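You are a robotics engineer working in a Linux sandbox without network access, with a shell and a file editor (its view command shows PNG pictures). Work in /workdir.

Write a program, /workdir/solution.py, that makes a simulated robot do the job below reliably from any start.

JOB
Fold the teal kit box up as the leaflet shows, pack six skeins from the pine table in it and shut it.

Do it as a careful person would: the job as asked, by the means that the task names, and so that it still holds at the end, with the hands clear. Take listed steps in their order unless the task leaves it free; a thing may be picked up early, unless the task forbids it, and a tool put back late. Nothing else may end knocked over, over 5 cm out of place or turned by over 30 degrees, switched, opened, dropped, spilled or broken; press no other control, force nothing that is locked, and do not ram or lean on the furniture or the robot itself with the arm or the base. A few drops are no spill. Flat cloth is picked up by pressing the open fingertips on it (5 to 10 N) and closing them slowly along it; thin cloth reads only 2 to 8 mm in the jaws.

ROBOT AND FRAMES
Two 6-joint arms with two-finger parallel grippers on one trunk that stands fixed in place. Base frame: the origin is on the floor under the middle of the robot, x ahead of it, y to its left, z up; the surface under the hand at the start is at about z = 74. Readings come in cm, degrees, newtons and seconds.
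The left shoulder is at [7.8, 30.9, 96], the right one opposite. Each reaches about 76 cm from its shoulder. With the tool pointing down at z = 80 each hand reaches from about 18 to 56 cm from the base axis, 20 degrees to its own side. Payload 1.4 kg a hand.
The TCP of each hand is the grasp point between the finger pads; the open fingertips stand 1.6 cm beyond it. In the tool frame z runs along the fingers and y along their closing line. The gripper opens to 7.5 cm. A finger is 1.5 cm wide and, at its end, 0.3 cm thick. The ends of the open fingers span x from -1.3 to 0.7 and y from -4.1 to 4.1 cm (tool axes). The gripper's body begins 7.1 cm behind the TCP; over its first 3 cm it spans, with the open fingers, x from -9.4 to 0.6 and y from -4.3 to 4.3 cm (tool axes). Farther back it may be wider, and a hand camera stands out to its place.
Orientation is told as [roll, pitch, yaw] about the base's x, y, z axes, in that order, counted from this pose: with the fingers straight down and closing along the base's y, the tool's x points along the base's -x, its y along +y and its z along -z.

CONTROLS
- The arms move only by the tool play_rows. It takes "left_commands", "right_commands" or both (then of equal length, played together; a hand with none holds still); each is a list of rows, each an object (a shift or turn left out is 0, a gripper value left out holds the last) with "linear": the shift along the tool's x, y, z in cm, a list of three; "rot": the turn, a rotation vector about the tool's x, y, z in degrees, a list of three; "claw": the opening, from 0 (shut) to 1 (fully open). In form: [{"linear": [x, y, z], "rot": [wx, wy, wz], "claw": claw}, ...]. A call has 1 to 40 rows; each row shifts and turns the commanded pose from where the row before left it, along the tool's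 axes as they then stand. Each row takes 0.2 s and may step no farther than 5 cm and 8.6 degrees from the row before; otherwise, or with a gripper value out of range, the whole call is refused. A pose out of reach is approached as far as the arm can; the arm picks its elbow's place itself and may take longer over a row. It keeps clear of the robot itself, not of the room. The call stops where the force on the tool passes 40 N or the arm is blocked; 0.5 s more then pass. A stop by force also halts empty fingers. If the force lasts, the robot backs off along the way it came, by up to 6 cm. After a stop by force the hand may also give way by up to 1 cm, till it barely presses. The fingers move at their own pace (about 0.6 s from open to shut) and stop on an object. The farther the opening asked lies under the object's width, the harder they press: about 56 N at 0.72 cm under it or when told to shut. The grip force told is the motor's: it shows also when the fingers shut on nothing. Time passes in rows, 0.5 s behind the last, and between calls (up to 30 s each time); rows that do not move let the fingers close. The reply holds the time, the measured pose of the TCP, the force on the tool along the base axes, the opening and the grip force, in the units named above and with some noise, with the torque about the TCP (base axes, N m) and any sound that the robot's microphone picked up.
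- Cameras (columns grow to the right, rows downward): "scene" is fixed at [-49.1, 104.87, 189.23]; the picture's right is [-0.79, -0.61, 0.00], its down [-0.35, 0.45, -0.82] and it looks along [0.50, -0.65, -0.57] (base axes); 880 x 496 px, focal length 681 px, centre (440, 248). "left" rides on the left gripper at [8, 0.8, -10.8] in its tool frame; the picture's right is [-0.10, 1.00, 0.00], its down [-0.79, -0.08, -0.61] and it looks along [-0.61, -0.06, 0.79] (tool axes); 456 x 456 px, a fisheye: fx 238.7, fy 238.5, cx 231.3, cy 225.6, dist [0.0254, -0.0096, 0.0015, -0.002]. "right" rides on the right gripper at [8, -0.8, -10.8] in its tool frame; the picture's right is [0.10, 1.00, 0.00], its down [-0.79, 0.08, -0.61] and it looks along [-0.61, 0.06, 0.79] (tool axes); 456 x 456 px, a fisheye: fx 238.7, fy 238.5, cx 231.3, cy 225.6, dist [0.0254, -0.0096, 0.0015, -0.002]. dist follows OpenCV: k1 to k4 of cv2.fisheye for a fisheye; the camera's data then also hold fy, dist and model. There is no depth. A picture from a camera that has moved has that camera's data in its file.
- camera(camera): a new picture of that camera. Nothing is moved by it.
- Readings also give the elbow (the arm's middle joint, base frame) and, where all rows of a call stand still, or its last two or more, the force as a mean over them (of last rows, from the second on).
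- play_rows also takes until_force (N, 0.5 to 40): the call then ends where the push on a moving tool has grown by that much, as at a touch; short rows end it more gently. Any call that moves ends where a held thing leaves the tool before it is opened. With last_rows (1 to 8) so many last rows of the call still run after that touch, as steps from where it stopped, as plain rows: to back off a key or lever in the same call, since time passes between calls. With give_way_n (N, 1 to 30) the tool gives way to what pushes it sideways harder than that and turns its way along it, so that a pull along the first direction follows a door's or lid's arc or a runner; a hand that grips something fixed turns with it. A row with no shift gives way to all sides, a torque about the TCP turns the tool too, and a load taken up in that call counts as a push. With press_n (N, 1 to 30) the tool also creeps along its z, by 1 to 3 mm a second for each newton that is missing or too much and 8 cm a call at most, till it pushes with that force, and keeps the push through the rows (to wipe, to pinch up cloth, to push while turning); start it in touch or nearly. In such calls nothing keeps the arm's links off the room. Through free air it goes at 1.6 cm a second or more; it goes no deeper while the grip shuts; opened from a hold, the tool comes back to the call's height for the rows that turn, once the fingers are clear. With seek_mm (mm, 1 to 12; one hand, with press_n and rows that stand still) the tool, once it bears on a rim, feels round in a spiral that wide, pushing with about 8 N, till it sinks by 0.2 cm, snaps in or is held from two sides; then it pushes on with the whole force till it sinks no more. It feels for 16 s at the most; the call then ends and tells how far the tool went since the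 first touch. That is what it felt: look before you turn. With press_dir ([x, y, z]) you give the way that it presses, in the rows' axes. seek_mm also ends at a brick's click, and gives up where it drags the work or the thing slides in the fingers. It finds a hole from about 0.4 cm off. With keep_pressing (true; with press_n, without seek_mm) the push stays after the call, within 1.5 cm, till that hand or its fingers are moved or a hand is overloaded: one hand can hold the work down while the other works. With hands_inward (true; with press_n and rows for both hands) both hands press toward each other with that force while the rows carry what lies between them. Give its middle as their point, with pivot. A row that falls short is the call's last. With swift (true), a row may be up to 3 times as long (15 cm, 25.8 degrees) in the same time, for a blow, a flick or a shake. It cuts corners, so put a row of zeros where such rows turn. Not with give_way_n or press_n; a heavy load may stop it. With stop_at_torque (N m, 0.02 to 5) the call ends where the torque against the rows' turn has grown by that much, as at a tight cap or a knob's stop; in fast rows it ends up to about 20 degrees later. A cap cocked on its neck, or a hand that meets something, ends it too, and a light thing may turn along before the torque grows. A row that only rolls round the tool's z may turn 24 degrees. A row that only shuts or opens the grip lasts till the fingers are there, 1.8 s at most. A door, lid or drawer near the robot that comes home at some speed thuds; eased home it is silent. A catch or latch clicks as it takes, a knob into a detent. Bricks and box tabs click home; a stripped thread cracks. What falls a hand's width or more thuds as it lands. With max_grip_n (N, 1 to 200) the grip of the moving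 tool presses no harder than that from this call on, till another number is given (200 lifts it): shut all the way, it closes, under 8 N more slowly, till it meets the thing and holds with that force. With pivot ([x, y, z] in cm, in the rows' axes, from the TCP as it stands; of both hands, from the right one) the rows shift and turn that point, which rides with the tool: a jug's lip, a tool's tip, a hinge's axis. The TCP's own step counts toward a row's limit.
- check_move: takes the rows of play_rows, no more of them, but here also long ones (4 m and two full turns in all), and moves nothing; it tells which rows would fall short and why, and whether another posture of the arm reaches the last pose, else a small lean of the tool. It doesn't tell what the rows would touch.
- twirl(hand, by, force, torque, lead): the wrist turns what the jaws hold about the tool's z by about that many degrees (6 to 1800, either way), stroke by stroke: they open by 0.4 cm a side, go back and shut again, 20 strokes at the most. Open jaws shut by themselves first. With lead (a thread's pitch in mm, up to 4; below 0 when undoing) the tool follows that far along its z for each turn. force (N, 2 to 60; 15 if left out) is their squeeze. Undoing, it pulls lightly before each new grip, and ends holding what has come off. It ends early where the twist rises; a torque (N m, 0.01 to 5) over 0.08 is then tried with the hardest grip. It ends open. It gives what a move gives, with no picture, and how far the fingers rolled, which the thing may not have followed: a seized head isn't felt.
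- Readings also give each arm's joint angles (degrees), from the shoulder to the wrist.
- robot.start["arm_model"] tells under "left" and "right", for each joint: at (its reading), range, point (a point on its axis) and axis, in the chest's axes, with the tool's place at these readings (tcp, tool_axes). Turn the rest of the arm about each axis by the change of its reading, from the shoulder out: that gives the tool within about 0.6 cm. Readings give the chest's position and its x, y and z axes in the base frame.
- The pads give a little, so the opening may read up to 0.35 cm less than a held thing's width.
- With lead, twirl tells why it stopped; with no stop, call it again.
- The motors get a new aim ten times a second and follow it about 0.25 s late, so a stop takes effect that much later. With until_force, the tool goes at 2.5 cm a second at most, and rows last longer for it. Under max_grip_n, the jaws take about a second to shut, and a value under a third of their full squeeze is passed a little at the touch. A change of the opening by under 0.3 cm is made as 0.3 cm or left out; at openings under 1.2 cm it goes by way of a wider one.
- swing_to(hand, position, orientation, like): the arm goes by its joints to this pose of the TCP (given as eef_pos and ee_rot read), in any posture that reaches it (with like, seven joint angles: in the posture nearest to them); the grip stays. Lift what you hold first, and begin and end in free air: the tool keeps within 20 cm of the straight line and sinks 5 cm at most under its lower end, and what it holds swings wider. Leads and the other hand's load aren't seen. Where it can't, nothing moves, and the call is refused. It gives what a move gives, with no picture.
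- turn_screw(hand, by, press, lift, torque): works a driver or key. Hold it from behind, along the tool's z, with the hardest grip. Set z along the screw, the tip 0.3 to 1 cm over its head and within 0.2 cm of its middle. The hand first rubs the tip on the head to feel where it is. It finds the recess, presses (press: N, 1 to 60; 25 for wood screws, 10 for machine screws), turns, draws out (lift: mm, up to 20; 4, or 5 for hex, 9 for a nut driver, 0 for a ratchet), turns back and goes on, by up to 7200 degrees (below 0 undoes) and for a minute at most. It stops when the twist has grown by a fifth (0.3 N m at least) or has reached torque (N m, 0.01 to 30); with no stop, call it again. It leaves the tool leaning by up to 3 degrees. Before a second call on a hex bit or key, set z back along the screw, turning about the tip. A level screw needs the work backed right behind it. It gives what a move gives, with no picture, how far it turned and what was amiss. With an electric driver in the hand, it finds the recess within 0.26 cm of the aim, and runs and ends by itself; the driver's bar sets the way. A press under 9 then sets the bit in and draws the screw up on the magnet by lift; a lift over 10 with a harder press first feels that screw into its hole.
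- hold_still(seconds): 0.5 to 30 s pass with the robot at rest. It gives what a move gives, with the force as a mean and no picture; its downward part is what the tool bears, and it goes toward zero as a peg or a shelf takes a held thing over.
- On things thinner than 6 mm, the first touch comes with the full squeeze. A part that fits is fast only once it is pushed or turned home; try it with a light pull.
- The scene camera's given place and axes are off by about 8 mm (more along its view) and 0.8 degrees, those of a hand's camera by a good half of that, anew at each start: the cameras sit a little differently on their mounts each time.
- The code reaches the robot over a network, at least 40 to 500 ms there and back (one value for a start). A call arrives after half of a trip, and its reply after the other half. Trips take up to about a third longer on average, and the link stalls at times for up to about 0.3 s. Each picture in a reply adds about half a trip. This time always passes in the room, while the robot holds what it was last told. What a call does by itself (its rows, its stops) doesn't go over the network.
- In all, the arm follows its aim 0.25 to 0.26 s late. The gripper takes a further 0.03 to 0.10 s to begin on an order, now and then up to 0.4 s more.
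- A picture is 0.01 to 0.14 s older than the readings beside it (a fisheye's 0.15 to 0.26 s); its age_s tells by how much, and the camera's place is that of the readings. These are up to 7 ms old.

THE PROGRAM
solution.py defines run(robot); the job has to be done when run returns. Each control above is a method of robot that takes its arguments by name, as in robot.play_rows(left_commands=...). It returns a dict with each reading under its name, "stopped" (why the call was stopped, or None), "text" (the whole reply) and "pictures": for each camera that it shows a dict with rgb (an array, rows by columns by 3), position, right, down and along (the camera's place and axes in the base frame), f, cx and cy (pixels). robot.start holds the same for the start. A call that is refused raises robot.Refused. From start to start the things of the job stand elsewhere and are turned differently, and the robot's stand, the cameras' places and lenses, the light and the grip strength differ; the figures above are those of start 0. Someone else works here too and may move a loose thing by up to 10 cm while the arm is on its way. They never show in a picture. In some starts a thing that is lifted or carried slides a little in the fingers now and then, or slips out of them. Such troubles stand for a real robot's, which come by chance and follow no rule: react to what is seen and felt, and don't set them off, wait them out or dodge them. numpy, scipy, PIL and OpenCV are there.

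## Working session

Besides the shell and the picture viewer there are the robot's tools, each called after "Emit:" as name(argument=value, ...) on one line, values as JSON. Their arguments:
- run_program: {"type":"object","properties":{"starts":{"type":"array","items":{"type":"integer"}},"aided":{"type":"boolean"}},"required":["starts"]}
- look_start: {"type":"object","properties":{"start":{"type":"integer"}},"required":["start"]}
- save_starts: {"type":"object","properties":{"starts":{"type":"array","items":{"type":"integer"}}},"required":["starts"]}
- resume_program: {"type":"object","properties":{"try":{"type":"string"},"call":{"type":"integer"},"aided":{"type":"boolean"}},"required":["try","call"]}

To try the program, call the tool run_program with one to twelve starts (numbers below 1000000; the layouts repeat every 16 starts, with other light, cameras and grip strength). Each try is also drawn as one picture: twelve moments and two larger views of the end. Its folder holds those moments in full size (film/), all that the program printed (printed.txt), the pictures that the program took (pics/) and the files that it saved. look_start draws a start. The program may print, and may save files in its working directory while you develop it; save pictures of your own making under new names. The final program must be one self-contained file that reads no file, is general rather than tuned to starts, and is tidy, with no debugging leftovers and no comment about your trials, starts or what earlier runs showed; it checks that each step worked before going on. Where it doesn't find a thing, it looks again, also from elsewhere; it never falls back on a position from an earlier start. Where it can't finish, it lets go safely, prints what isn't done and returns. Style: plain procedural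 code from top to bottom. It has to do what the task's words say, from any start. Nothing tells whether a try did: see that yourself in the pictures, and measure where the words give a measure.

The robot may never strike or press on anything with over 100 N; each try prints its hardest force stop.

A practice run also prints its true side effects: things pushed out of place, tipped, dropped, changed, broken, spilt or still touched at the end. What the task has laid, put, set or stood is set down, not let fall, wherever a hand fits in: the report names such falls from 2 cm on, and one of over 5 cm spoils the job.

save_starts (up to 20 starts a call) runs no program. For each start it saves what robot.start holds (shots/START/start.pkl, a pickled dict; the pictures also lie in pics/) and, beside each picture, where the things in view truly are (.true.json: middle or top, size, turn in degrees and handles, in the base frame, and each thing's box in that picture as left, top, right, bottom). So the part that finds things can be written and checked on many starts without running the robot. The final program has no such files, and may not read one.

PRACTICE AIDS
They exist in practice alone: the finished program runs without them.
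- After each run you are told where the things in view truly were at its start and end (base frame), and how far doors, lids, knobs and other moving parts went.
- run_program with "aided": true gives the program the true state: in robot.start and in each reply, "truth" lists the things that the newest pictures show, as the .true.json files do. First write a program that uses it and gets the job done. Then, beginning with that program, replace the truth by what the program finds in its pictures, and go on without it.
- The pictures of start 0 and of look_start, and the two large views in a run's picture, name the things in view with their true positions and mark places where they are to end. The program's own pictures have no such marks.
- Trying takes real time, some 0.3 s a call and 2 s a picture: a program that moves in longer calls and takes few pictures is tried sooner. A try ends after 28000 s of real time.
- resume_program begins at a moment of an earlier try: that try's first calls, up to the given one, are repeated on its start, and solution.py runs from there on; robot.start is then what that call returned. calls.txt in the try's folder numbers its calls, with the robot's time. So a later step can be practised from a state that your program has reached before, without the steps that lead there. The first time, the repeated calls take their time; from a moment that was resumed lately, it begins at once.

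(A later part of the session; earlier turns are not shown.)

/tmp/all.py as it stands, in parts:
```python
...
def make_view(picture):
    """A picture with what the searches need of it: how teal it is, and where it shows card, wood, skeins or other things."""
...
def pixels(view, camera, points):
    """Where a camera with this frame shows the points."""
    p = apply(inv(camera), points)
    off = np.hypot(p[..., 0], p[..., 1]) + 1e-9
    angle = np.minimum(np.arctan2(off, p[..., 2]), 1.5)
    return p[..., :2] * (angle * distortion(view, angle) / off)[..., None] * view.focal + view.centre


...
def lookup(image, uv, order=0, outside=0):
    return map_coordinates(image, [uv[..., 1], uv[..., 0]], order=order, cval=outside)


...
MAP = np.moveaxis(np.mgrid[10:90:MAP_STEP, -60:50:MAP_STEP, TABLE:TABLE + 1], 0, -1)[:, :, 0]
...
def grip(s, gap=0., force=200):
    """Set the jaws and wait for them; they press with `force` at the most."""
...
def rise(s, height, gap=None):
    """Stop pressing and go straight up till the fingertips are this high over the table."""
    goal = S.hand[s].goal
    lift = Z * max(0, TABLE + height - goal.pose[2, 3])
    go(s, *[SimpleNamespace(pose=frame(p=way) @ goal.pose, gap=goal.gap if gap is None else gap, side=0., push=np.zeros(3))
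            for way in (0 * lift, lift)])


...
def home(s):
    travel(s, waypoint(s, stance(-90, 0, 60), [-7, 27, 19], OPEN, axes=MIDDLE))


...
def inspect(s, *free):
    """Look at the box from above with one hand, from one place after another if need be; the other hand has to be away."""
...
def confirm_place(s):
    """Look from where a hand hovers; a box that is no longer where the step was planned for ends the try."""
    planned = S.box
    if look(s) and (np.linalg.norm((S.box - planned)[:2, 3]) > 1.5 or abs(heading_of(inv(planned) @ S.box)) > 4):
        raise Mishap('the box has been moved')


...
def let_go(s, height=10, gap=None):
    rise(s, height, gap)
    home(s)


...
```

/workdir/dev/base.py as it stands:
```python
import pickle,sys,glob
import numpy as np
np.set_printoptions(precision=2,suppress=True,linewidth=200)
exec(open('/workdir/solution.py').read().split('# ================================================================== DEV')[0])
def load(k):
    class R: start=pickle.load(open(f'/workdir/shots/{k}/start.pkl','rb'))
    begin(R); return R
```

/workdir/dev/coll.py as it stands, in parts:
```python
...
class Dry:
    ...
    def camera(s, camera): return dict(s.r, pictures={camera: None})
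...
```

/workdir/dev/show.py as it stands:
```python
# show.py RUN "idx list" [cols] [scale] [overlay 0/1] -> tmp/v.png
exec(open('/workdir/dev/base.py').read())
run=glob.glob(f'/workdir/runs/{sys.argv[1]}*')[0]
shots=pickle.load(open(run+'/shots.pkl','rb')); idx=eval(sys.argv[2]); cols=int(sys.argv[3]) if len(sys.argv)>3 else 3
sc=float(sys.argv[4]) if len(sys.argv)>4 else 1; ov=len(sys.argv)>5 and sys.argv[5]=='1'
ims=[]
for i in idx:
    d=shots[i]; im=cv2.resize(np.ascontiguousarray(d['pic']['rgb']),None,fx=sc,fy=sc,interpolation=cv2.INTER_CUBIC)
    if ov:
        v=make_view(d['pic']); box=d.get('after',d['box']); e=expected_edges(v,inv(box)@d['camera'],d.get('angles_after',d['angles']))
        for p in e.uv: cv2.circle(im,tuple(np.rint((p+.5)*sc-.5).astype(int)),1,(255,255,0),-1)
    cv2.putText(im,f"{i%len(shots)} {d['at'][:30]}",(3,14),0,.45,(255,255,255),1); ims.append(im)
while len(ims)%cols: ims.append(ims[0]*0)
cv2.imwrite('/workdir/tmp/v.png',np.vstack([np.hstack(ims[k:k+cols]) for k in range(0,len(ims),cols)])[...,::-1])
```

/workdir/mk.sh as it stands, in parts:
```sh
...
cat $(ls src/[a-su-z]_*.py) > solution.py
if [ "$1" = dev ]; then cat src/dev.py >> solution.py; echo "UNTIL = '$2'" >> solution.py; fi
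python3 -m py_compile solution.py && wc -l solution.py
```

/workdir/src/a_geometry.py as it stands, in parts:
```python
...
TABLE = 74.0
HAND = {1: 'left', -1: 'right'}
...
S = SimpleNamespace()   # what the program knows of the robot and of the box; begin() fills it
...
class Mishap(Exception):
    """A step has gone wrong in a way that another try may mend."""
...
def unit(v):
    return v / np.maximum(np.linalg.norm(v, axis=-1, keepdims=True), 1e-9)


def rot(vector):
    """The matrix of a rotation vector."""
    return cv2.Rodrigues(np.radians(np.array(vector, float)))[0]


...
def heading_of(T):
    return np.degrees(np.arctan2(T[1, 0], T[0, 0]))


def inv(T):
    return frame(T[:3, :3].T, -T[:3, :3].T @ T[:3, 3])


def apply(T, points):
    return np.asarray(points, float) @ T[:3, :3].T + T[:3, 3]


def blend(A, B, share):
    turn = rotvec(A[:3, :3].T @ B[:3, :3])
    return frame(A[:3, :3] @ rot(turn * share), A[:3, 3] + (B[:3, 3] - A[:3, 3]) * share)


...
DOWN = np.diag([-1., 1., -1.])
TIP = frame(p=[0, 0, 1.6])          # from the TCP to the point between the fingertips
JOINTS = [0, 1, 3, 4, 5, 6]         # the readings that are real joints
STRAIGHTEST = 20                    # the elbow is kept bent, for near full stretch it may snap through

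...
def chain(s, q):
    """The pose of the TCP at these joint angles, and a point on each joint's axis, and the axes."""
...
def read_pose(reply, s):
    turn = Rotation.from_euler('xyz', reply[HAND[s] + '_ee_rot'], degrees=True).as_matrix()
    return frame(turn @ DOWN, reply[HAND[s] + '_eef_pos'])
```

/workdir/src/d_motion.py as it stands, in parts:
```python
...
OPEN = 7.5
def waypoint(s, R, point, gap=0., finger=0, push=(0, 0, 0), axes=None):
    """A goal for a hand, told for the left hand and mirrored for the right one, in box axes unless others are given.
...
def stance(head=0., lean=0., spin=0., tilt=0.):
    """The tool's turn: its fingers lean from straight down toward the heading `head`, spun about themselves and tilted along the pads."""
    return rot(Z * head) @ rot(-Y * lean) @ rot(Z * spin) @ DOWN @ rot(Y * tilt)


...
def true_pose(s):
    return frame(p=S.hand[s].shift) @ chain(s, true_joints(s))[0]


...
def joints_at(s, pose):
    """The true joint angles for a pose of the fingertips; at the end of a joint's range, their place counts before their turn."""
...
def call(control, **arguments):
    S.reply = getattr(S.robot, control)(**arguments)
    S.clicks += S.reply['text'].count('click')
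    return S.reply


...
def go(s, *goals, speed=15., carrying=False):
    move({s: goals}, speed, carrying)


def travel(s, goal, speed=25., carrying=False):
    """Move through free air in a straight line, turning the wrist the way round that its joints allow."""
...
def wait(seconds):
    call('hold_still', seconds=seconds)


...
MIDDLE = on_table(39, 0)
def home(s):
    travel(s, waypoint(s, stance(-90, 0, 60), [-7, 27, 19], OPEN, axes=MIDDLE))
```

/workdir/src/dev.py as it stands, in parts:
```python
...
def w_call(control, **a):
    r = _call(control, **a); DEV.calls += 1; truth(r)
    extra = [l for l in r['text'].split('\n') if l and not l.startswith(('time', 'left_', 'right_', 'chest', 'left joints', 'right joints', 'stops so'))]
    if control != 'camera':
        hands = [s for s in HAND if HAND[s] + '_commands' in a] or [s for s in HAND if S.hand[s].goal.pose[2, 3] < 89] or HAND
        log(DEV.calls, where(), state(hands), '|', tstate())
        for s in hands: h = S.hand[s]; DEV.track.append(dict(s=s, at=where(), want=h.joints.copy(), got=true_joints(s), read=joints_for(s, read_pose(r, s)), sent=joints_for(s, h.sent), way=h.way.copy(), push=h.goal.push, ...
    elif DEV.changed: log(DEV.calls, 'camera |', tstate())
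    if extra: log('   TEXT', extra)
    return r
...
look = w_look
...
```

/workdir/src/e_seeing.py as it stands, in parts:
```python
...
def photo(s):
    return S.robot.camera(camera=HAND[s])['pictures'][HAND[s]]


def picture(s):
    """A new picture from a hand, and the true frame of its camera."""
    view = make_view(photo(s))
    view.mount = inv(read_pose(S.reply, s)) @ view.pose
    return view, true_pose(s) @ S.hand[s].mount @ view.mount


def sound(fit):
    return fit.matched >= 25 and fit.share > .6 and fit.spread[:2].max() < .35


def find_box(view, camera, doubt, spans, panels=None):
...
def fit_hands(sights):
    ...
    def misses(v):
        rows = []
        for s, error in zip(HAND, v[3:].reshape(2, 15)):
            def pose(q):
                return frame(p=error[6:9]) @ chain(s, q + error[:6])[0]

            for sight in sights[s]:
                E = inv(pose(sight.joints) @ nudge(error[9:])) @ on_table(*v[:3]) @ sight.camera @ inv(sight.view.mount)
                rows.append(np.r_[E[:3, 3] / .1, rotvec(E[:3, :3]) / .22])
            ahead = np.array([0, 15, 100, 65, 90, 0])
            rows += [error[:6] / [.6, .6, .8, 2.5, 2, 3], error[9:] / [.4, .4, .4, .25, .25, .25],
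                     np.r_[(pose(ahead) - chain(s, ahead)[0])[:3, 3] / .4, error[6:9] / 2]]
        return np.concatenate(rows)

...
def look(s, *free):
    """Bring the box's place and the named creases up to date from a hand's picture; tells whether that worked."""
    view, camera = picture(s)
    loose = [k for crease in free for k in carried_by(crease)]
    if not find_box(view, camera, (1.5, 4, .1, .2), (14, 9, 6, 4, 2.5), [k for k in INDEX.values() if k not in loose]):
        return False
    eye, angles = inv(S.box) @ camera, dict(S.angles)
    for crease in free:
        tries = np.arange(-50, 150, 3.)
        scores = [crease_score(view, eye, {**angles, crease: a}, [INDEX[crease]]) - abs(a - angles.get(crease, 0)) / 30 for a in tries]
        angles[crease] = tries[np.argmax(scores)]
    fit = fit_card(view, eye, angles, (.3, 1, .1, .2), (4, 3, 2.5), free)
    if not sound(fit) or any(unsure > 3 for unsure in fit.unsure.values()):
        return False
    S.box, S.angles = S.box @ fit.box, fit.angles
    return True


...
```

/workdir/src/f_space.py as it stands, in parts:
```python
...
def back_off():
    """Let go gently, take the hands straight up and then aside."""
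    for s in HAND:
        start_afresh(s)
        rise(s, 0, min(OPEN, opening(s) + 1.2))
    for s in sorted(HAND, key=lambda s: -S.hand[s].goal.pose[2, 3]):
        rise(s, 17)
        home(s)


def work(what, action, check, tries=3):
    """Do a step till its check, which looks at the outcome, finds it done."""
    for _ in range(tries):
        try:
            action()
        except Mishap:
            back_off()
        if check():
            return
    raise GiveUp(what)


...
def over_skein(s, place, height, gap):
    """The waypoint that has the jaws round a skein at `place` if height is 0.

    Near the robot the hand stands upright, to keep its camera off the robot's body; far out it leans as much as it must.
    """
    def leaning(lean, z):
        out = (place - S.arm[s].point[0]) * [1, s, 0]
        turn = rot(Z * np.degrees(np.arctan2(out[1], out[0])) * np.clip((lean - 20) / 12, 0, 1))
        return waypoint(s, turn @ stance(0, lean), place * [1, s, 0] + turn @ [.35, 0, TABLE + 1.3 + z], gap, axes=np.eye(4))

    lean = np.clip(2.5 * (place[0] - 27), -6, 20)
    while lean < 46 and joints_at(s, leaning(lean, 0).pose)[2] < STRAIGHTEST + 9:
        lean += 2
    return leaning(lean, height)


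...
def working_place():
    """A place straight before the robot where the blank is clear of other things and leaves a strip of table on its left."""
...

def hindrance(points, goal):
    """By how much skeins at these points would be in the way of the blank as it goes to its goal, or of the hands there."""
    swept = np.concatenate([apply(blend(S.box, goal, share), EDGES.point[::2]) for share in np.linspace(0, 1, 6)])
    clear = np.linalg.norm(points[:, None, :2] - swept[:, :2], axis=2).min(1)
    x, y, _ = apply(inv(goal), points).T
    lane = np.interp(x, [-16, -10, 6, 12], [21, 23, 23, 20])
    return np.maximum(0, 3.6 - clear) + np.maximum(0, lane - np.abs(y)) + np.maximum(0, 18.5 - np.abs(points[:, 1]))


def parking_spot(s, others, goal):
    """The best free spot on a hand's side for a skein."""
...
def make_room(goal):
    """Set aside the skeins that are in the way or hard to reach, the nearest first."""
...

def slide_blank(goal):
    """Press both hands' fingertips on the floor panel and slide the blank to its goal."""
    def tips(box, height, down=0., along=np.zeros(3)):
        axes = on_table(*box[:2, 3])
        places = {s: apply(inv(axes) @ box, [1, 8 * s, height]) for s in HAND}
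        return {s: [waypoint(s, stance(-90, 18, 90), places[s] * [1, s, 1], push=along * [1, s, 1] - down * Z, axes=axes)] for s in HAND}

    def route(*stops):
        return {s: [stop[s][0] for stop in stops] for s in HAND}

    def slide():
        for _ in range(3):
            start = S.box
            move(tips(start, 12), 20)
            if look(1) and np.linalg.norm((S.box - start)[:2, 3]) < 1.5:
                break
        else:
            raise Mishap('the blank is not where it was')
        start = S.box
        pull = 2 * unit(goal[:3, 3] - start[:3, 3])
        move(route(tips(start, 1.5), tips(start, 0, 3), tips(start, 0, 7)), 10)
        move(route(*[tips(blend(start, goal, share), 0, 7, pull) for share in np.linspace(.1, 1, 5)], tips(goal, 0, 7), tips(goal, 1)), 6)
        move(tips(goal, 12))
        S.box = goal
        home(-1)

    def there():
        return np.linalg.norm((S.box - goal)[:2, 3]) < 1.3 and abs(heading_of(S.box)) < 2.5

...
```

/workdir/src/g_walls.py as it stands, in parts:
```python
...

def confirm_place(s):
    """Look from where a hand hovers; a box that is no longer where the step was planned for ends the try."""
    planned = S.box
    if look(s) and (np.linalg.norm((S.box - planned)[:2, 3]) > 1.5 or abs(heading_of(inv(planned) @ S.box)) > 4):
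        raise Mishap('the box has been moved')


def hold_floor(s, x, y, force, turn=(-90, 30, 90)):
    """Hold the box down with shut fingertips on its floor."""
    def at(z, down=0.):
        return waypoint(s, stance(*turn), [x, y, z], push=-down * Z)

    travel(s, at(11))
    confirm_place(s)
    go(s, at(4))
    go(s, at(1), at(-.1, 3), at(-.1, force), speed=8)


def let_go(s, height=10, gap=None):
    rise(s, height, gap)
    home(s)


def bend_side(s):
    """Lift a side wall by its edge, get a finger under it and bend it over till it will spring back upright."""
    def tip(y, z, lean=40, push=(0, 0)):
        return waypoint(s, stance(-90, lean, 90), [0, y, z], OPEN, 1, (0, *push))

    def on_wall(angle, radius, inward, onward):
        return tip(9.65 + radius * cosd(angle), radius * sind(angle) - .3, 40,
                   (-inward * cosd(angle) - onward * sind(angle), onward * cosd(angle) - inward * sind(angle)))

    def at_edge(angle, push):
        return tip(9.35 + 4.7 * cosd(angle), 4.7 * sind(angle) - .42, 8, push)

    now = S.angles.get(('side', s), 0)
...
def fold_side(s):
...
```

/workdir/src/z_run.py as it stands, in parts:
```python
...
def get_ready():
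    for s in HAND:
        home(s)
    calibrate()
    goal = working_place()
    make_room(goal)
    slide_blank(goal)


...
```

```bash
cd /workdir && python3 - <<'E'
p='src/a_geometry.py'; t=open(p).read()
t=t.replace("STRAIGHTEST = 20                    # the elbow is kept bent, for near full stretch it may snap through","STRAIGHTEST = 30                    # the elbow is kept bent, for near full stretch the arm is unsteady")
open(p,'w').write(t)
p='src/f_space.py'; t=open(p).read()
t=t.replace('''        out = (place - S.arm[s].point[0]) * [1, s, 0]
        turn = rot(Z * np.degrees(np.arctan2(out[1], out[0])) * np.clip((lean - 20) / 12, 0, 1))
        return waypoint(s, turn @ stance(0, lean), place * [1, s, 0] + turn @ [.35, 0, TABLE + 1.3 + z], gap, axes=np.eye(4))
''','''        out, far = (place - S.arm[s].point[0]) * [1, s, 0], np.clip((lean - 20) / 12, 0, 1)
        turn = rot(Z * np.degrees(np.arctan2(out[1], out[0])) * far)
        point = place * [1, s, 0] + turn @ [.35 - .5 * far * z, 0, TABLE + 1.3 + z]
        return waypoint(s, turn @ stance(0, lean), point, gap, axes=np.eye(4))
''').replace("while lean < 46 and joints_at(s, leaning(lean, 0).pose)[2] < STRAIGHTEST + 9:","while lean < 48 and joints_at(s, leaning(lean, 0).pose)[2] < STRAIGHTEST + 12:")
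a=t.index("def slide_blank"); b=t.index("    def there():")
t=t[:a]+'''def slide_blank(goal):
    """Press a hand's open fingertips on the floor panel and slide the blank to its goal."""
    def tips(s, box, height, down=0., along=np.zeros(3)):
        return waypoint(s, stance(0, 8), [-2, 3, height], OPEN, 0, box[:3, :3].T @ along * [1, s, 1] - down * Z, box)

    def slide():
        s = 1 if S.box[1, 3] + goal[1, 3] > 0 else -1
        travel(s, tips(s, S.box, 11))
        confirm_place(s)
        start = S.box
        pull = 2.5 * unit(goal[:3, 3] - start[:3, 3])
        go(s, tips(s, start, 1.5))
        go(s, tips(s, start, 0, 3), tips(s, start, 0, 9), speed=8)
        go(s, *[tips(s, blend(start, goal, share), 0, 9, pull) for share in np.linspace(.05, 1, 5)],
           tips(s, goal, 0, 9), tips(s, goal, 1), speed=6)
        S.box = goal
        let_go(s)

'''+t[b:]
open(p,'w').write(t)
p='src/e_seeing.py'; t=open(p).read()
a=t.index("def picture(s):"); b=t.index("def sound(fit)")
t=t[:a]+'''def picture(s):
    """A new picture from a hand that has come to rest, and the true frame of its camera."""
    for _ in range(4):
        view = make_view(photo(s))
        if np.linalg.norm((read_pose(S.reply, s) @ S.lens[s] - view.pose)[:3, 3]) < .15:
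            break
        wait(.5)
    return view, true_pose(s) @ S.hand[s].mount @ S.lens[s]


'''+t[b:]
t=t.replace("inv(sight.view.mount)","inv(S.lens[s])")
open(p,'w').write(t)
p='src/z_run.py'; t=open(p).read()
t=t.replace("    S.box, S.angles","    S.lens = {s: inv(read_pose(robot.start, s)) @ make_view(robot.start['pictures'][HAND[s]]).pose for s in HAND}\n    S.box, S.angles")
open(p,'w').write(t)
p='src/d_motion.py'; t=open(p).read()
t=t.replace('''OPEN, axes=MIDDLE))
''','''OPEN, axes=MIDDLE))
    sent = S.hand[s].sent       # rows are steps, and one that fell a little short isn't told; this sets the command outright
    call('swing_to', hand=HAND[s], position=sent[:3, 3].tolist(),
         orientation=Rotation.from_matrix(sent[:3, :3] @ DOWN).as_euler('xyz', degrees=True).tolist())
''')
open(p,'w').write(t)
E
./mk.sh dev; python3 - <<'E'
exec(open('/workdir/dev/base.py').read())
load(3)
for p in ((69.5,10.7),(64.7,3.4),(67,16),(56,-32),(58,21),(62,9),(50,20)):
    s=1 if p[1]>0 else -1
    for h in (0,7):
        w=over_skein(s,np.array([*p,74.]),h,7.5); q=joints_at(s,w.pose); print(p,h,q,np.degrees(np.arccos(-w.pose[2,2])).round(),((chain(s,q)[0]@TIP)-w.pose)[:3,3])
E
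```

```text
1205 solution.py
(69.5, 10.7) 0 [16.91 72.96 48.04 12.99 90.03 -0.  ] 46.0 [-0.01 -0.02  0.  ]
(69.5, 10.7) 7 [16.91 55.63 65.77 12.6  90.03 -0.  ] 46.0 [-0.01 -0.02  0.  ]
(64.7, 3.4) 0 [24.38 72.72 45.01 22.26 90.03 -0.  ] 40.0 [-0.01 -0.02  0.  ]
(64.7, 3.4) 7 [24.38 55.44 62.61 21.95 90.03 -0.  ] 40.0 [-0.01 -0.02  0.  ]
(67, 16) 0 [12.93 70.85 46.8  26.35 90.03 -0.  ] 36.0 [-0.   -0.02  0.  ]
(67, 16) 7 [12.93 54.12 63.08 26.79 90.03 -0.  ] 36.0 [-0.   -0.02  0.  ]
(56, -32) 0 [-2.37 52.99 76.68 30.36 89.17 -2.23] 20.0 [-0.   -0.02 -0.  ]
(56, -32) 7 [-2.37 46.99 70.85 42.19 89.17 -2.23] 20.0 [-0.   -0.02 -0.  ]
(58, 21) 0 [10.15 59.65 63.68 36.96 93.49  9.55] 20.0 [-0.   -0.02  0.  ]
(58, 21) 7 [10.15 54.71 56.71 48.87 93.49  9.55] 20.0 [-0.   -0.02  0.  ]
(62, 9) 0 [20.87 68.86 48.26 32.92 91.9   3.23] 30.0 [-0.01 -0.02  0.  ]
(62, 9) 7 [21.08 54.41 60.04 35.61 92.    3.41] 30.0 [-0.01 -0.02  0.  ]
(50, 20) 0 [13.32 43.42 94.82 22.27 94.55 12.54] 20.0 [-0.   -0.01  0.  ]
(50, 20) 7 [13.32 36.08 89.66 34.76 94.55 12.54] 20.0 [-0.   -0.01  0.  ]
```

Emit:
run_program(starts=[0,3], aided=true)

```text
start 0: the program ran to its end; ended at 227 s after 135 calls; force stops 0; side effects: none; picture: runs/061_start0/film.png
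truly, at the start (base frame, cm): teal kit box middle [45.6, -8.0, 74.1], turned -67.0 degrees; skein middle [35.0, -28.5, 75.3], turned -88.0 degrees; teal kit box inside top [45.8, -8.0, 74.3], turned -67.0 degrees; skein middle [45.0, 17.9, 75.3], turned 171.0 degrees; skein middle [42.3, -30.1, 75.3], turned -27.0 degrees; skein middle [53.2, 16.0, 75.3], turned -110.0 degrees; skein middle [52.6, -27.5, 75.3], turned 31.0 degrees; skein middle [67.1, 16.0, 75.3], turned -102.0 degrees; leaf pair middle [37.5, 42.2, 79.5], turned 0.0 degrees; leaf pair middle [37.5, 47.4, 79.5], turned 0.0 degrees; leaf pair middle [37.5, 37.0, 79.5], turned 0.0 degrees; leaf pair middle [37.5, 52.6, 79.5], turned 0.0 degrees; leaf stand middle [37.5, 42.2, 75.5], turned -90.0 degrees; leaf pair middle [37.5, 31.8, 79.5], turned 0.0 degrees; white planter middle [49.5, 54.5, 76.7], turned -90.0 degrees; long flipper middle [34.2, -68.0, 74.9], turned -94.0 degrees
truly, at the end (base frame, cm): teal kit box middle [41.1, -4.4, 74.2], turned -80.0 degrees; skein middle [29.7, 19.5, 75.3], turned 171.0 degrees; teal kit box inside top [41.3, -4.4, 74.3], turned -80.0 degrees; skein middle [36.9, 19.4, 75.3], turned -110.0 degrees; skein middle [43.0, 19.4, 75.3], turned -89.0 degrees; skein middle [35.0, -28.5, 75.3], turned -88.0 degrees; skein middle [52.6, -27.5, 75.3], turned 31.0 degrees; skein middle [42.3, -30.1, 75.3], turned -27.0 degrees; leaf pair middle [37.5, 31.8, 79.5], turned 0.0 degrees; leaf pair middle [37.5, 37.0, 79.5], turned 0.0 degrees; teal kit box right front ear middle [34.0, -18.0, 74.2], turned to 0.0 degrees (shut 90.0, open 0.0); leaf pair middle [37.5, 42.2, 79.5], turned 0.0 degrees; leaf stand middle [37.5, 42.2, 75.5], turned -90.0 degrees; teal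 kit box right side middle [43.3, -16.3, 74.2], turned to 0.0 degrees (shut 90.0, open 0.0); leaf pair middle [37.5, 47.4, 79.5], turned 0.0 degrees; teal kit box wall top middle [29.4, -6.6, 74.2], turned to -0.0 degrees (shut 90.0, open 0.0)
truly, parts that move: teal kit box left side turns from 90 (shut) to 0 (open) degrees: 0 at the start, 0 to 0 on the way, 0 at the end; teal kit box right front ear turns from 90 (shut) to 0 (open) degrees: -0 at the start, -0 to -0 on the way, 0 at the end; teal kit box inner wall turns from 90 (shut) to 0 (open) degrees: -0 at the start, -0 to -0 on the way, -0 at the end; teal kit box wall top turns from 90 (shut) to 0 (open) degrees: -0 at the start, -0 to -0 on the way, -0 at the end; teal kit box front wall turns from 90 (shut) to 0 (open) degrees: -0 at the start, -0 to -0 on the way, 0 at the end; teal kit box left front ear turns from 90 (shut) to 0 (open) degrees: -0 at the start, -0 to -0 on the way, 0 at the end; teal kit box left back ear turns from 90 (shut) to 0 (open) degrees: 0 at the start, 0 to 0 on the way, 0 at the end; teal kit box right side turns from 90 (shut) to 0 (open) degrees: 0 at the start, 0 to 0 on the way, 0 at the end
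GAVE UP GiveUp('the blank could not be slid into place')

start 3: the program ran to its end; ended at 189 s after 133 calls; force stops 0; side effects: none; picture: runs/061_start3/film.png
truly, at the start (base frame, cm): teal kit box middle [39.6, -1.9, 74.1], turned -110.0 degrees; skein middle [29.2, -20.4, 75.3], turned -94.0 degrees; teal kit box inside top [39.7, -1.9, 74.3], turned -110.0 degrees; skein middle [50.9, -26.3, 75.3], turned 29.0 degrees; skein middle [28.3, 20.6, 75.3], turned -148.0 degrees; skein middle [40.6, -24.9, 75.3], turned -34.0 degrees; skein middle [48.2, 21.3, 75.3], turned -133.0 degrees; skein middle [69.5, 10.7, 75.3], turned -111.0 degrees; leaf pair middle [32.5, 52.4, 79.5], turned 0.0 degrees; leaf pair middle [32.5, 47.2, 79.5], turned 0.0 degrees; leaf pair middle [32.5, 57.6, 79.5], turned 0.0 degrees; leaf pair middle [32.5, 42.0, 79.5], turned 0.0 degrees; leaf stand middle [32.5, 47.2, 75.5], turned -90.0 degrees; teal kit box right side middle [35.5, -13.2, 74.1], turned to 0.0 degrees (shut 90.0, open 0.0); leaf pair middle [32.5, 36.8, 79.5], turned 0.0 degrees; teal kit box right back ear middle [44.2, -16.3, 74.1], turned to 0.0 degrees (shut 90.0, open 0.0)
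truly, at the end (base frame, cm): teal kit box middle [40.1, -0.9, 74.2], turned -107.0 degrees; skein middle [30.3, 24.3, 75.3], turned -149.0 degrees; teal kit box inside top [40.3, -1.0, 74.3], turned -107.0 degrees; skein middle [29.9, -23.9, 75.3], turned -94.0 degrees; skein middle [35.7, 24.4, 75.3], turned -91.0 degrees; skein middle [40.6, -24.9, 75.3], turned -34.0 degrees; skein middle [48.2, 21.3, 75.3], turned -133.0 degrees; skein middle [50.9, -26.3, 75.3], turned 29.0 degrees; leaf pair middle [32.5, 36.8, 79.5], turned 0.0 degrees; leaf pair middle [32.5, 42.0, 79.5], turned 0.0 degrees; teal kit box left front ear middle [34.5, 13.3, 74.2], turned to 0.0 degrees (shut 90.0, open 0.0); teal kit box right side middle [36.7, -12.4, 74.2], turned to 0.0 degrees (shut 90.0, open 0.0); leaf pair middle [32.5, 47.2, 79.5], turned 0.0 degrees; teal kit box right front ear middle [27.6, -9.7, 74.2], turned to 0.0 degrees (shut 90.0, open 0.0); teal kit box right back ear middle [45.5, -15.1, 74.2], turned to 0.0 degrees (shut 90.0, open 0.0); leaf stand middle [32.5, 47.2, 75.5], turned -90.0 degrees
truly, parts that move: teal kit box right side turns from 90 (shut) to 0 (open) degrees: 0 at the start, 0 to 0 on the way, 0 at the end; teal kit box right back ear turns from 90 (shut) to 0 (open) degrees: 0 at the start, 0 to 0 on the way, 0 at the end; teal kit box right front ear turns from 90 (shut) to 0 (open) degrees: -0 at the start, -0 to -0 on the way, 0 at the end; teal kit box left front ear turns from 90 (shut) to 0 (open) degrees: -0 at the start, -0 to -0 on the way, 0 at the end; teal kit box back wall turns from 90 (shut) to 0 (open) degrees: -0 at the start, -0 to -0 on the way, -0 at the end; teal kit box left side turns from 90 (shut) to 0 (open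) degrees: 0 at the start, 0 to 0 on the way, 0 at the end; teal kit box front wall turns from 90 (shut) to 0 (open) degrees: -0 at the start, -0 to -0 on the way, 0 at the end; teal kit box wall top turns from 90 (shut) to 0 (open) degrees: -0 at the start, -0 to -0 on the way, -0 at the end
GAVE UP GiveUp('the blank could not be slid into place')
```

```bash
cd /workdir && for k in 0 3; do tac runs/061_start$k/log.txt | sed '/SKEINS/q' | tac | grep -v "home\|rise" | head -20| cut -c1-200; done; grep -c "wait" runs/061_start*/log.txt; grep "home" runs/061_start0/log.txt | head -8
```

```text
   SKEINS 29.7,19.8 34.9,-28.7 36.9,19.6 42.2,-30.4 42.9,19.6 52.5,-27.7
88 travel:563<slide:887 R -1.98,2.78,11.00 e0.0,-0.2,0.0 F-0,0,2 o7.5 | 
   LOOK#21 R confirm_place:915<slide True 45.2,-8.2,22.6 true 45.6,-8.0,74.1,23.0,0.0 fit 138/0.96/0.13
90 slide:891<work R -2.10,2.89,1.47 e-0.1,-0.1,-0.0 F-0,0,0 o7.5 | 
91 slide:892<work R -2.52,2.81,-0.04 e-0.5,-0.2,-0.0 F0,-0,-9 o7.5 | 
92 slide:893<work R -6.85,-3.28,0.69 e-0.4,0.2,-0.3 F-0,-0,3 o7.5 | box 42.6,-5.4,74.2,15.0,0.0 
96 travel:563<inspect:723 L -0.13,7.93,17.91 e-0.1,-0.1,-0.1 F-0,-0,1 o7.5 | 
   LOOK#22 L inspect:724<check True 42.5,-5.4,14.9 true 42.6,-5.4,74.2,15.0,0.0 fit 173/0.94/0.14
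100 travel:563<slide:887 R -2.12,2.97,10.82 e-0.1,-0.0,-0.2 F-0,0,3 o7.5 | 
   LOOK#23 R confirm_place:915<slide True 42.2,-5.5,14.7 true 42.6,-5.4,74.2,15.0,0.0 fit 128/0.96/0.13
102 slide:891<work R -2.19,3.03,1.45 e-0.2,0.0,-0.0 F-0,0,1 o7.5 | 
103 slide:892<work R -2.47,3.01,-0.00 e-0.5,0.0,-0.0 F0,-0,-9 o7.5 | box 42.6,-5.4,74.1,15.0,0.0 
104 slide:893<work R -5.04,1.06,0.63 e-0.4,0.2,-0.4 F-0,0,5 o7.5 | box 41.6,-4.5,74.2,12.0,0.0 
108 travel:563<inspect:723 L 0.02,8.02,17.98 e0.0,0.0,-0.0 F-0,-0,1 o7.5 | 
   LOOK#24 L inspect:724<check True 41.4,-4.6,12.3 true 41.6,-4.5,74.2,12.0,0.0 fit 163/0.95/0.14
112 travel:563<slide:887 R -1.91,3.15,10.90 e0.1,0.1,-0.1 F-0,-0,1 o7.5 | 
   LOOK#25 R confirm_place:915<slide True 41.2,-4.6,12.2 true 41.6,-4.5,74.2,12.0,0.0 fit 128/0.96/0.13
114 slide:891<work R -2.02,3.01,1.58 e-0.0,0.0,0.1 F0,-0,-1 o7.5 | 
115 slide:892<work R -2.36,3.16,0.02 e-0.4,0.2,0.0 F0,-0,-9 o7.5 | box 41.6,-4.5,74.1,12.0,0.0 
116 slide:893<work R -3.98,2.41,0.72 e-0.2,0.3,-0.3 F-0,-0,3 o7.5 | box 41.3,-4.5,74.2,11.0,0.0 
   SKEINS 29.9,-24.1 30.1,24.4 35.6,24.5 40.6,-25.1 48.0,21.6 50.8,-26.3
86 travel:563<slide:887 R -1.98,2.84,11.02 e0.0,-0.2,0.0 F-0,0,0 o7.5 | 
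   LOOK#21 R confirm_place:915<slide True 39.6,-1.7,-19.1 true 39.6,-1.9,74.1,-20.0,0.0 fit 130/0.96/0.13
88 slide:891<work R -2.17,3.00,1.60 e-0.2,0.0,0.1 F0,0,1 o7.5 | 
89 slide:892<work R -2.34,3.42,0.29 e-0.3,0.4,0.3 F0,-0,-10 o7.5 | 
90 slide:893<work R -1.21,2.11,0.77 e-0.1,0.3,-0.2 F0,-0,1 o7.5 | box 39.7,-1.3,74.2,-20.0,0.0 
94 travel:563<inspect:723 L -0.22,7.82,18.02 e-0.2,-0.2,0.0 F0,0,-0 o7.5 | 
   LOOK#22 L inspect:724<check True 39.7,-1.1,-18.9 true 39.7,-1.3,74.2,-20.0,0.0 fit 170/0.97/0.13
98 travel:563<slide:887 R -2.13,2.91,10.82 e-0.1,-0.1,-0.2 F0,0,2 o7.5 | 
   LOOK#23 R confirm_place:915<slide True 39.7,-1.1,-18.9 true 39.7,-1.3,74.2,-20.0,0.0 fit 128/0.94/0.13
100 slide:891<work R -2.14,2.93,1.49 e-0.1,-0.1,-0.0 F0,0,-0 o7.5 | 
101 slide:892<work R -2.30,3.21,0.29 e-0.3,0.2,0.3 F0,0,-11 o7.5 | box 39.7,-1.3,74.1,-20.0,0.0 
102 slide:893<work R -1.69,2.55,0.75 e-0.7,0.2,-0.3 F1,-0,-0 o7.5 | box 40.0,-1.3,74.2,-19.0,0.0 
106 travel:563<inspect:723 L -0.07,7.91,17.97 e-0.1,-0.1,-0.0 F-0,0,1 o7.5 | 
   LOOK#24 L inspect:724<check True 39.8,-1.1,-18.2 true 40.0,-1.3,74.2,-19.0,0.0 fit 171/0.97/0.13
110 travel:563<slide:887 R -1.98,2.98,11.03 e0.0,-0.0,0.0 F0,-0,-0 o7.5 | 
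   LOOK#25 R confirm_place:915<slide True 39.9,-1.0,-18.1 true 40.0,-1.3,74.2,-19.0,0.0 fit 128/0.96/0.13
112 slide:891<work R -2.15,3.16,1.54 e-0.2,0.2,0.0 F0,0,1 o7.5 | 
113 slide:892<work R -2.29,3.36,0.29 e-0.3,0.4,0.3 F0,0,-10 o7.5 | box 40.0,-1.3,74.1,-19.0,0.0 
114 slide:893<work R -1.94,2.76,0.85 e-0.7,0.3,-0.2 F1,-0,0 o7.5 | box 40.0,-1.0,74.2,-17.0,0.0 
runs/061_start0/log.txt:1
runs/061_start3/log.txt:0
1 travel:563<home:605 L -7.12,27.15,19.09 e-0.1,0.1,0.1 F0,-0,2 o7.5 | box 45.6,-8.0,74.1,23.0,0.0 
2 home:607<get_ready L -7.06,27.01,18.91 e-0.1,0.0,-0.1 F0,-0,2 o7.5 R -15.23,48.90,23.90 e0.0,0.0,0.0 F-0,-0,0 o7.5 | 
3 travel:563<home:605 R -6.95,26.60,18.85 e0.0,-0.4,-0.1 F0,1,-1 o7.5 | 
4 home:607<get_ready L -7.05,27.00,18.92 e-0.0,-0.0,-0.1 F0,-0,1 o7.5 R -6.92,26.69,18.86 e0.1,-0.3,-0.1 F0,0,-0 o7.5 | 
19 travel:563<home:605 L 2.03,35.59,19.10 e-0.2,-0.1,0.1 F0,0,-0 o7.5 | 
20 home:607<calibrate L 2.06,35.76,19.09 e-0.1,0.1,0.1 F0,0,1 o7.5 R -19.52,13.40,18.88 e0.2,-0.2,-0.1 F-0,0,-1 o7.5 | 
37 travel:563<home:605 R -19.93,13.67,18.97 e-0.2,0.0,-0.0 F0,-0,2 o7.5 | 
38 home:607<calibrate L 2.07,35.82,19.12 e-0.1,0.1,0.1 F0,0,1 o7.5 R -19.93,13.67,18.96 e-0.2,0.0,-0.0 F0,-0,2 o7.5 | 
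```

```bash
cd /workdir && cat > x/maps.py <<'E'
exec(open('/workdir/dev/base.py').read())
ims=[]
for k in range(16):
    st=pickle.load(open(f'shots/{k}/start.pkl','rb')); acc=np.zeros(MAP.shape[:2]+(3,)); 
    for h in ('left','right'):
        p=st['pictures'][h]; v=make_view(p); uv=pixels(v,v.pose,MAP)
        rgb=np.dstack([lookup(p['rgb'][...,c],uv) for c in range(3)])
        m=(MAP[...,1]>0) if h=='left' else (MAP[...,1]<=0)
        acc[m]=rgb[m]
    im=np.ascontiguousarray(acc[::-1,::-1].astype(np.uint8))
    for x in (30,40,50,60,70): cv2.line(im,(0,int((90-x)*4)),(440,int((90-x)*4)),(255,255,255),1)
    for y in (-40,-20,0,20,40): cv2.line(im,(int((50-y)*4),0),(int((50-y)*4),320),(255,255,255),1)
    cv2.putText(im,str(k),(5,25),0,.9,(255,255,0),2); ims.append(cv2.resize(im,None,fx=.85,fy=.85,interpolation=cv2.INTER_AREA))
cv2.imwrite('tmp/v.png',np.vstack([np.hstack(ims[k:k+4]) for k in range(0,16,4)])[...,::-1])
E
python3 x/maps.py
```

```text
(no output)
```

View /workdir/tmp/v.png

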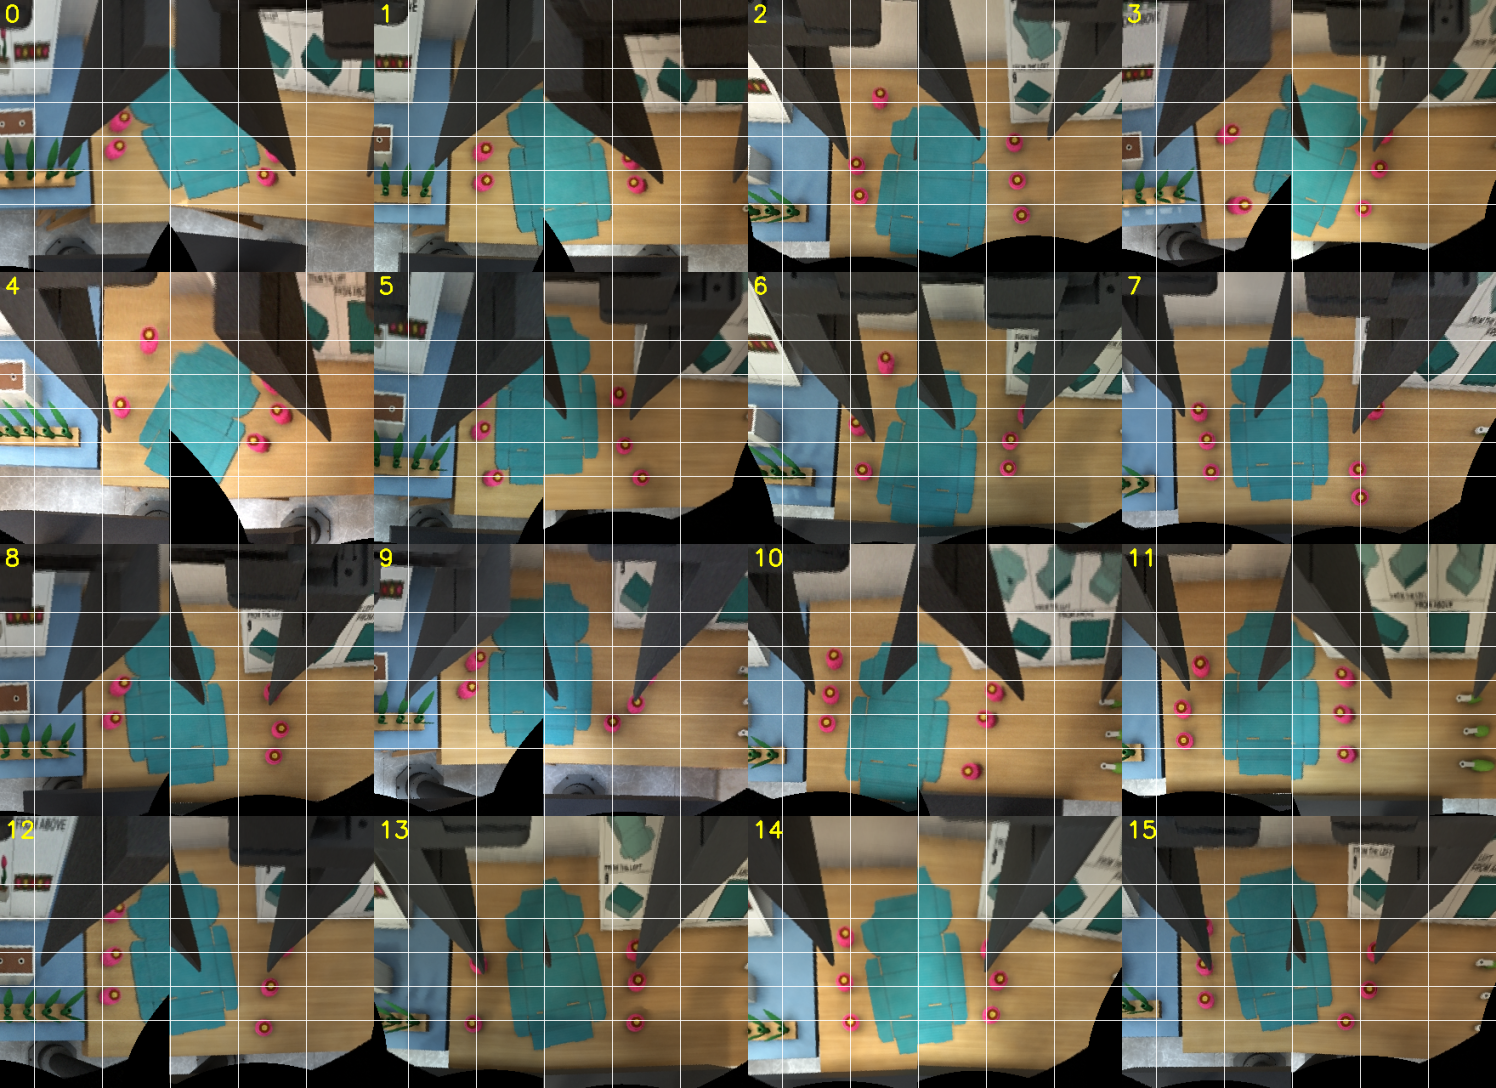

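```bash
cd /workdir && python3 - <<'E'
p='src/f_space.py'; t=open(p).read()
a=t.index("def slide_blank")
t=t[:a]+'''def confirm_place(s):
    """Look from where a hand hovers; a box that is no longer where the step was planned for ends the try."""
    planned = S.box
    if look(s) and (np.linalg.norm((S.box - planned)[:2, 3]) > 1.5 or abs(heading_of(inv(planned) @ S.box)) > 4):
        raise Mishap('the box has been moved')


def shift_box(s, goal):
    """Take the box by an upright side wall and slide it to its goal."""
    def at_wall(height, gap, box=None):
        return waypoint(s, stance(0, 10), [1, 9.7, height], gap, axes=box)

    def slide():
        travel(s, at_wall(10, 5))
        confirm_place(s)
        go(s, at_wall(2.4, 5), speed=10)
        go(s, at_wall(2.4, .8), speed=5)
        grip(s, 0, 25)
        go(s, at_wall(2.4, 0, goal), speed=6)
        S.box = goal
        let_go(s, 10, 3)

    def there():
        return np.linalg.norm((S.box - goal)[:2, 3]) < 1.5 and abs(heading_of(S.box)) < 3

    def check():
        inspect(s)
        home(s)
        return there()

    if not there():
        work('the box could not be slid into place', slide, check)


'''
t=t.replace('''def work(''','''def let_go(s, height=10, gap=None):
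    rise(s, height, gap)
    home(s)


def work(''')
t=t.replace('''    x, y, _ = apply(inv(goal), points).T
    lane = np.interp(x, [-16, -10, 6, 12], [21, 23, 23, 20])
    return np.maximum(0, 3.6 - clear) + np.maximum(0, lane - np.abs(y)) + np.maximum(0, 18.5 - np.abs(points[:, 1]))
''','''    x, y, _ = apply(inv(goal), points).T
    lanes = np.interp(x, [-16, -10, 6, 12], [21, 23, 23, 20]) - np.abs(y)
    x, y, _ = apply(inv(S.box), points).T
    first_lane = np.minimum(np.interp(x, [-8, -4, 6, 11], [0, 22.5, 22.5, 0]) - np.abs(y), y * first_side())
    return sum(np.maximum(0, v) for v in (3.6 - clear, lanes, first_lane, 18.5 - np.abs(points[:, 1])))
''')
t=t.replace('''def hindrance(''','''def first_side():
    """The side wall that is handier to fold where the blank lies."""
    return min(HAND, key=lambda s: abs(apply(S.box, Y * 15 * s)[0] - 38) + 2 * s)


def hindrance(''')
open(p,'w').write(t)
p='src/g_walls.py'; t=open(p).read()
a=t.index("def confirm_place"); b=t.index("def hold_floor"); t=t[:a]+t[b:]
a=t.index("def let_go"); b=t.index("def bend_side"); t=t[:a]+t[b:]
open(p,'w').write(t)
p='src/z_run.py'; t=open(p).read()
t=t.replace('''    goal = working_place()
    make_room(goal)
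    slide_blank(goal)
''','''    S.place = working_place()
    make_room(S.place)
''').replace('''    for s in HAND:
        fold_side(s)
''','''    s = first_side()
    fold_side(s)
    shift_box(s, S.place)
    fold_side(-s)
''')
open(p,'w').write(t)
p='src/dev.py'; t=open(p).read()
t=t.replace("    if control != 'camera':","    if control == 'swing_to': pass\n    elif control != 'camera':")
open(p,'w').write(t)
E
./mk.sh dev
```

```text
1211 solution.py
```

Emit:
run_program(starts=[0,3], aided=true)

```text
start 0: the program ran to its end; ended at 409 s after 211 calls; force stops 0; side effects: none; picture: runs/062_start0/film.png
truly, at the start (base frame, cm): teal kit box middle [45.6, -8.0, 74.1], turned -67.0 degrees; skein middle [35.0, -28.5, 75.3], turned -88.0 degrees; teal kit box inside top [45.8, -8.0, 74.3], turned -67.0 degrees; skein middle [45.0, 17.9, 75.3], turned 171.0 degrees; skein middle [42.3, -30.1, 75.3], turned -27.0 degrees; skein middle [53.2, 16.0, 75.3], turned -110.0 degrees; skein middle [52.6, -27.5, 75.3], turned 31.0 degrees; skein middle [67.1, 16.0, 75.3], turned -102.0 degrees; leaf pair middle [37.5, 42.2, 79.5], turned 0.0 degrees; leaf pair middle [37.5, 47.4, 79.5], turned 0.0 degrees; leaf pair middle [37.5, 37.0, 79.5], turned 0.0 degrees; leaf pair middle [37.5, 52.6, 79.5], turned 0.0 degrees; leaf stand middle [37.5, 42.2, 75.5], turned -90.0 degrees; leaf pair middle [37.5, 31.8, 79.5], turned 0.0 degrees; white planter middle [49.5, 54.5, 76.7], turned -90.0 degrees; long flipper middle [34.2, -68.0, 74.9], turned -94.0 degrees
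truly, at the end (base frame, cm): teal kit box middle [40.1, -4.0, 74.2], turned -89.0 degrees; skein middle [29.7, 20.1, 75.3], turned 171.0 degrees; teal kit box inside top [40.2, -4.0, 74.3], turned -89.0 degrees; skein middle [36.8, 19.9, 75.3], turned -109.0 degrees; skein middle [43.2, 19.9, 75.3], turned -89.0 degrees; skein middle [35.0, -28.5, 75.3], turned -88.0 degrees; skein middle [52.6, -27.5, 75.3], turned 31.0 degrees; skein middle [42.3, -30.1, 75.3], turned -27.0 degrees; leaf pair middle [37.5, 31.8, 79.5], turned 0.0 degrees; leaf pair middle [37.5, 37.0, 79.5], turned 0.0 degrees; leaf pair middle [37.5, 42.2, 79.5], turned 0.0 degrees; teal kit box right side middle [40.2, -13.6, 76.5], turned to 89.6 degrees (shut 90.0, open 0.0); teal kit box right front ear middle [33.6, -10.8, 76.5], turned to 89.0 degrees (shut 90.0, open 0.0); leaf stand middle [37.5, 42.2, 75.5], turned -90.0 degrees; leaf pair middle [37.5, 47.4, 79.5], turned 0.0 degrees; teal kit box right back ear middle [48.7, -15.3, 76.5], turned to -42.9 degrees (shut 90.0, open 0.0)
truly, parts that move: teal kit box left side turns from 90 (shut) to 0 (open) degrees: 0 at the start, 0 to 160.1 on the way, 89.8 at the end; teal kit box right front ear turns from 90 (shut) to 0 (open) degrees: -0 at the start, -76.5 to 150.7 on the way, 89 at the end; teal kit box inner wall turns from 90 (shut) to 0 (open) degrees: -0 at the start, -0 to -0 on the way, 0 at the end; teal kit box wall top turns from 90 (shut) to 0 (open) degrees: -0 at the start, -0 to 0.1 on the way, 0.1 at the end; teal kit box front wall turns from 90 (shut) to 0 (open) degrees: -0 at the start, -0 to 0.1 on the way, 0.1 at the end; teal kit box left front ear turns from 90 (shut) to 0 (open) degrees: -0 at the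 start, -76.4 to 150.6 on the way, 88.9 at the end; teal kit box left back ear turns from 90 (shut) to 0 (open) degrees: 0 at the start, -76.3 to 0 on the way, -42.8 at the end; teal kit box right side turns from 90 (shut) to 0 (open) degrees: 0 at the start, 0 to 160.1 on the way, 89.6 at the end

start 3: the program ran to its end; ended at 442 s after 259 calls; force stops 0; side effects: none; picture: runs/062_start3/film.png
truly, at the start (base frame, cm): teal kit box middle [39.6, -1.9, 74.1], turned -110.0 degrees; skein middle [29.2, -20.4, 75.3], turned -94.0 degrees; teal kit box inside top [39.7, -1.9, 74.3], turned -110.0 degrees; skein middle [50.9, -26.3, 75.3], turned 29.0 degrees; skein middle [28.3, 20.6, 75.3], turned -148.0 degrees; skein middle [40.6, -24.9, 75.3], turned -34.0 degrees; skein middle [48.2, 21.3, 75.3], turned -133.0 degrees; skein middle [69.5, 10.7, 75.3], turned -111.0 degrees; leaf pair middle [32.5, 52.4, 79.5], turned 0.0 degrees; leaf pair middle [32.5, 47.2, 79.5], turned 0.0 degrees; leaf pair middle [32.5, 57.6, 79.5], turned 0.0 degrees; leaf pair middle [32.5, 42.0, 79.5], turned 0.0 degrees; leaf stand middle [32.5, 47.2, 75.5], turned -90.0 degrees; teal kit box right side middle [35.5, -13.2, 74.1], turned to 0.0 degrees (shut 90.0, open 0.0); leaf pair middle [32.5, 36.8, 79.5], turned 0.0 degrees; teal kit box right back ear middle [44.2, -16.3, 74.1], turned to 0.0 degrees (shut 90.0, open 0.0)
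truly, at the end (base frame, cm): teal kit box middle [40.2, -0.2, 74.2], turned -90.0 degrees; skein middle [29.4, 24.1, 75.3], turned -148.0 degrees; teal kit box inside top [40.4, -0.2, 74.3], turned -90.0 degrees; skein middle [29.7, -23.9, 75.3], turned -94.0 degrees; skein middle [35.3, 24.3, 75.3], turned -92.0 degrees; skein middle [40.6, -24.9, 75.3], turned -34.0 degrees; skein middle [48.2, 21.3, 75.3], turned -133.0 degrees; skein middle [50.9, -26.3, 75.3], turned 29.0 degrees; leaf pair middle [32.5, 36.8, 79.5], turned 0.0 degrees; leaf pair middle [32.5, 42.0, 79.5], turned 0.0 degrees; teal kit box right front ear middle [31.4, -11.8, 76.5], turned to -43.3 degrees (shut 90.0, open 0.0); leaf pair middle [32.5, 47.2, 79.5], turned 0.0 degrees; teal kit box right side middle [40.2, -9.9, 76.5], turned to 89.4 degrees (shut 90.0, open 0.0); teal kit box left side middle [40.3, 9.5, 76.5], turned to 88.1 degrees (shut 90.0, open 0.0); teal kit box left front ear middle [33.6, 6.7, 76.6], turned to 88.3 degrees (shut 90.0, open 0.0); leaf stand middle [32.5, 47.2, 75.5], turned -90.0 degrees
truly, parts that move: teal kit box right side turns from 90 (shut) to 0 (open) degrees: 0 at the start, 0 to 160.4 on the way, 89.4 at the end; teal kit box right back ear turns from 90 (shut) to 0 (open) degrees: 0 at the start, -77.4 to 0 on the way, -43.4 at the end; teal kit box right front ear turns from 90 (shut) to 0 (open) degrees: -0 at the start, -77.5 to -0 on the way, -43.3 at the end; teal kit box left front ear turns from 90 (shut) to 0 (open) degrees: -0 at the start, -77.3 to 150.5 on the way, 88.3 at the end; teal kit box back wall turns from 90 (shut) to 0 (open) degrees: -0 at the start, -0.1 to 0.1 on the way, 0 at the end; teal kit box left side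 turns from 90 (shut) to 0 (open) degrees: 0 at the start, 0 to 160.4 on the way, 88.1 at the end; teal kit box front wall turns from 90 (shut) to 0 (open) degrees: -0 at the start, -0 to 0.1 on the way, 0 at the end; teal kit box wall top turns from 90 (shut) to 0 (open) degrees: -0 at the start, -0 to -0 on the way, -0 at the end
GAVE UP GiveUp('the right front ear is not folded in')
```

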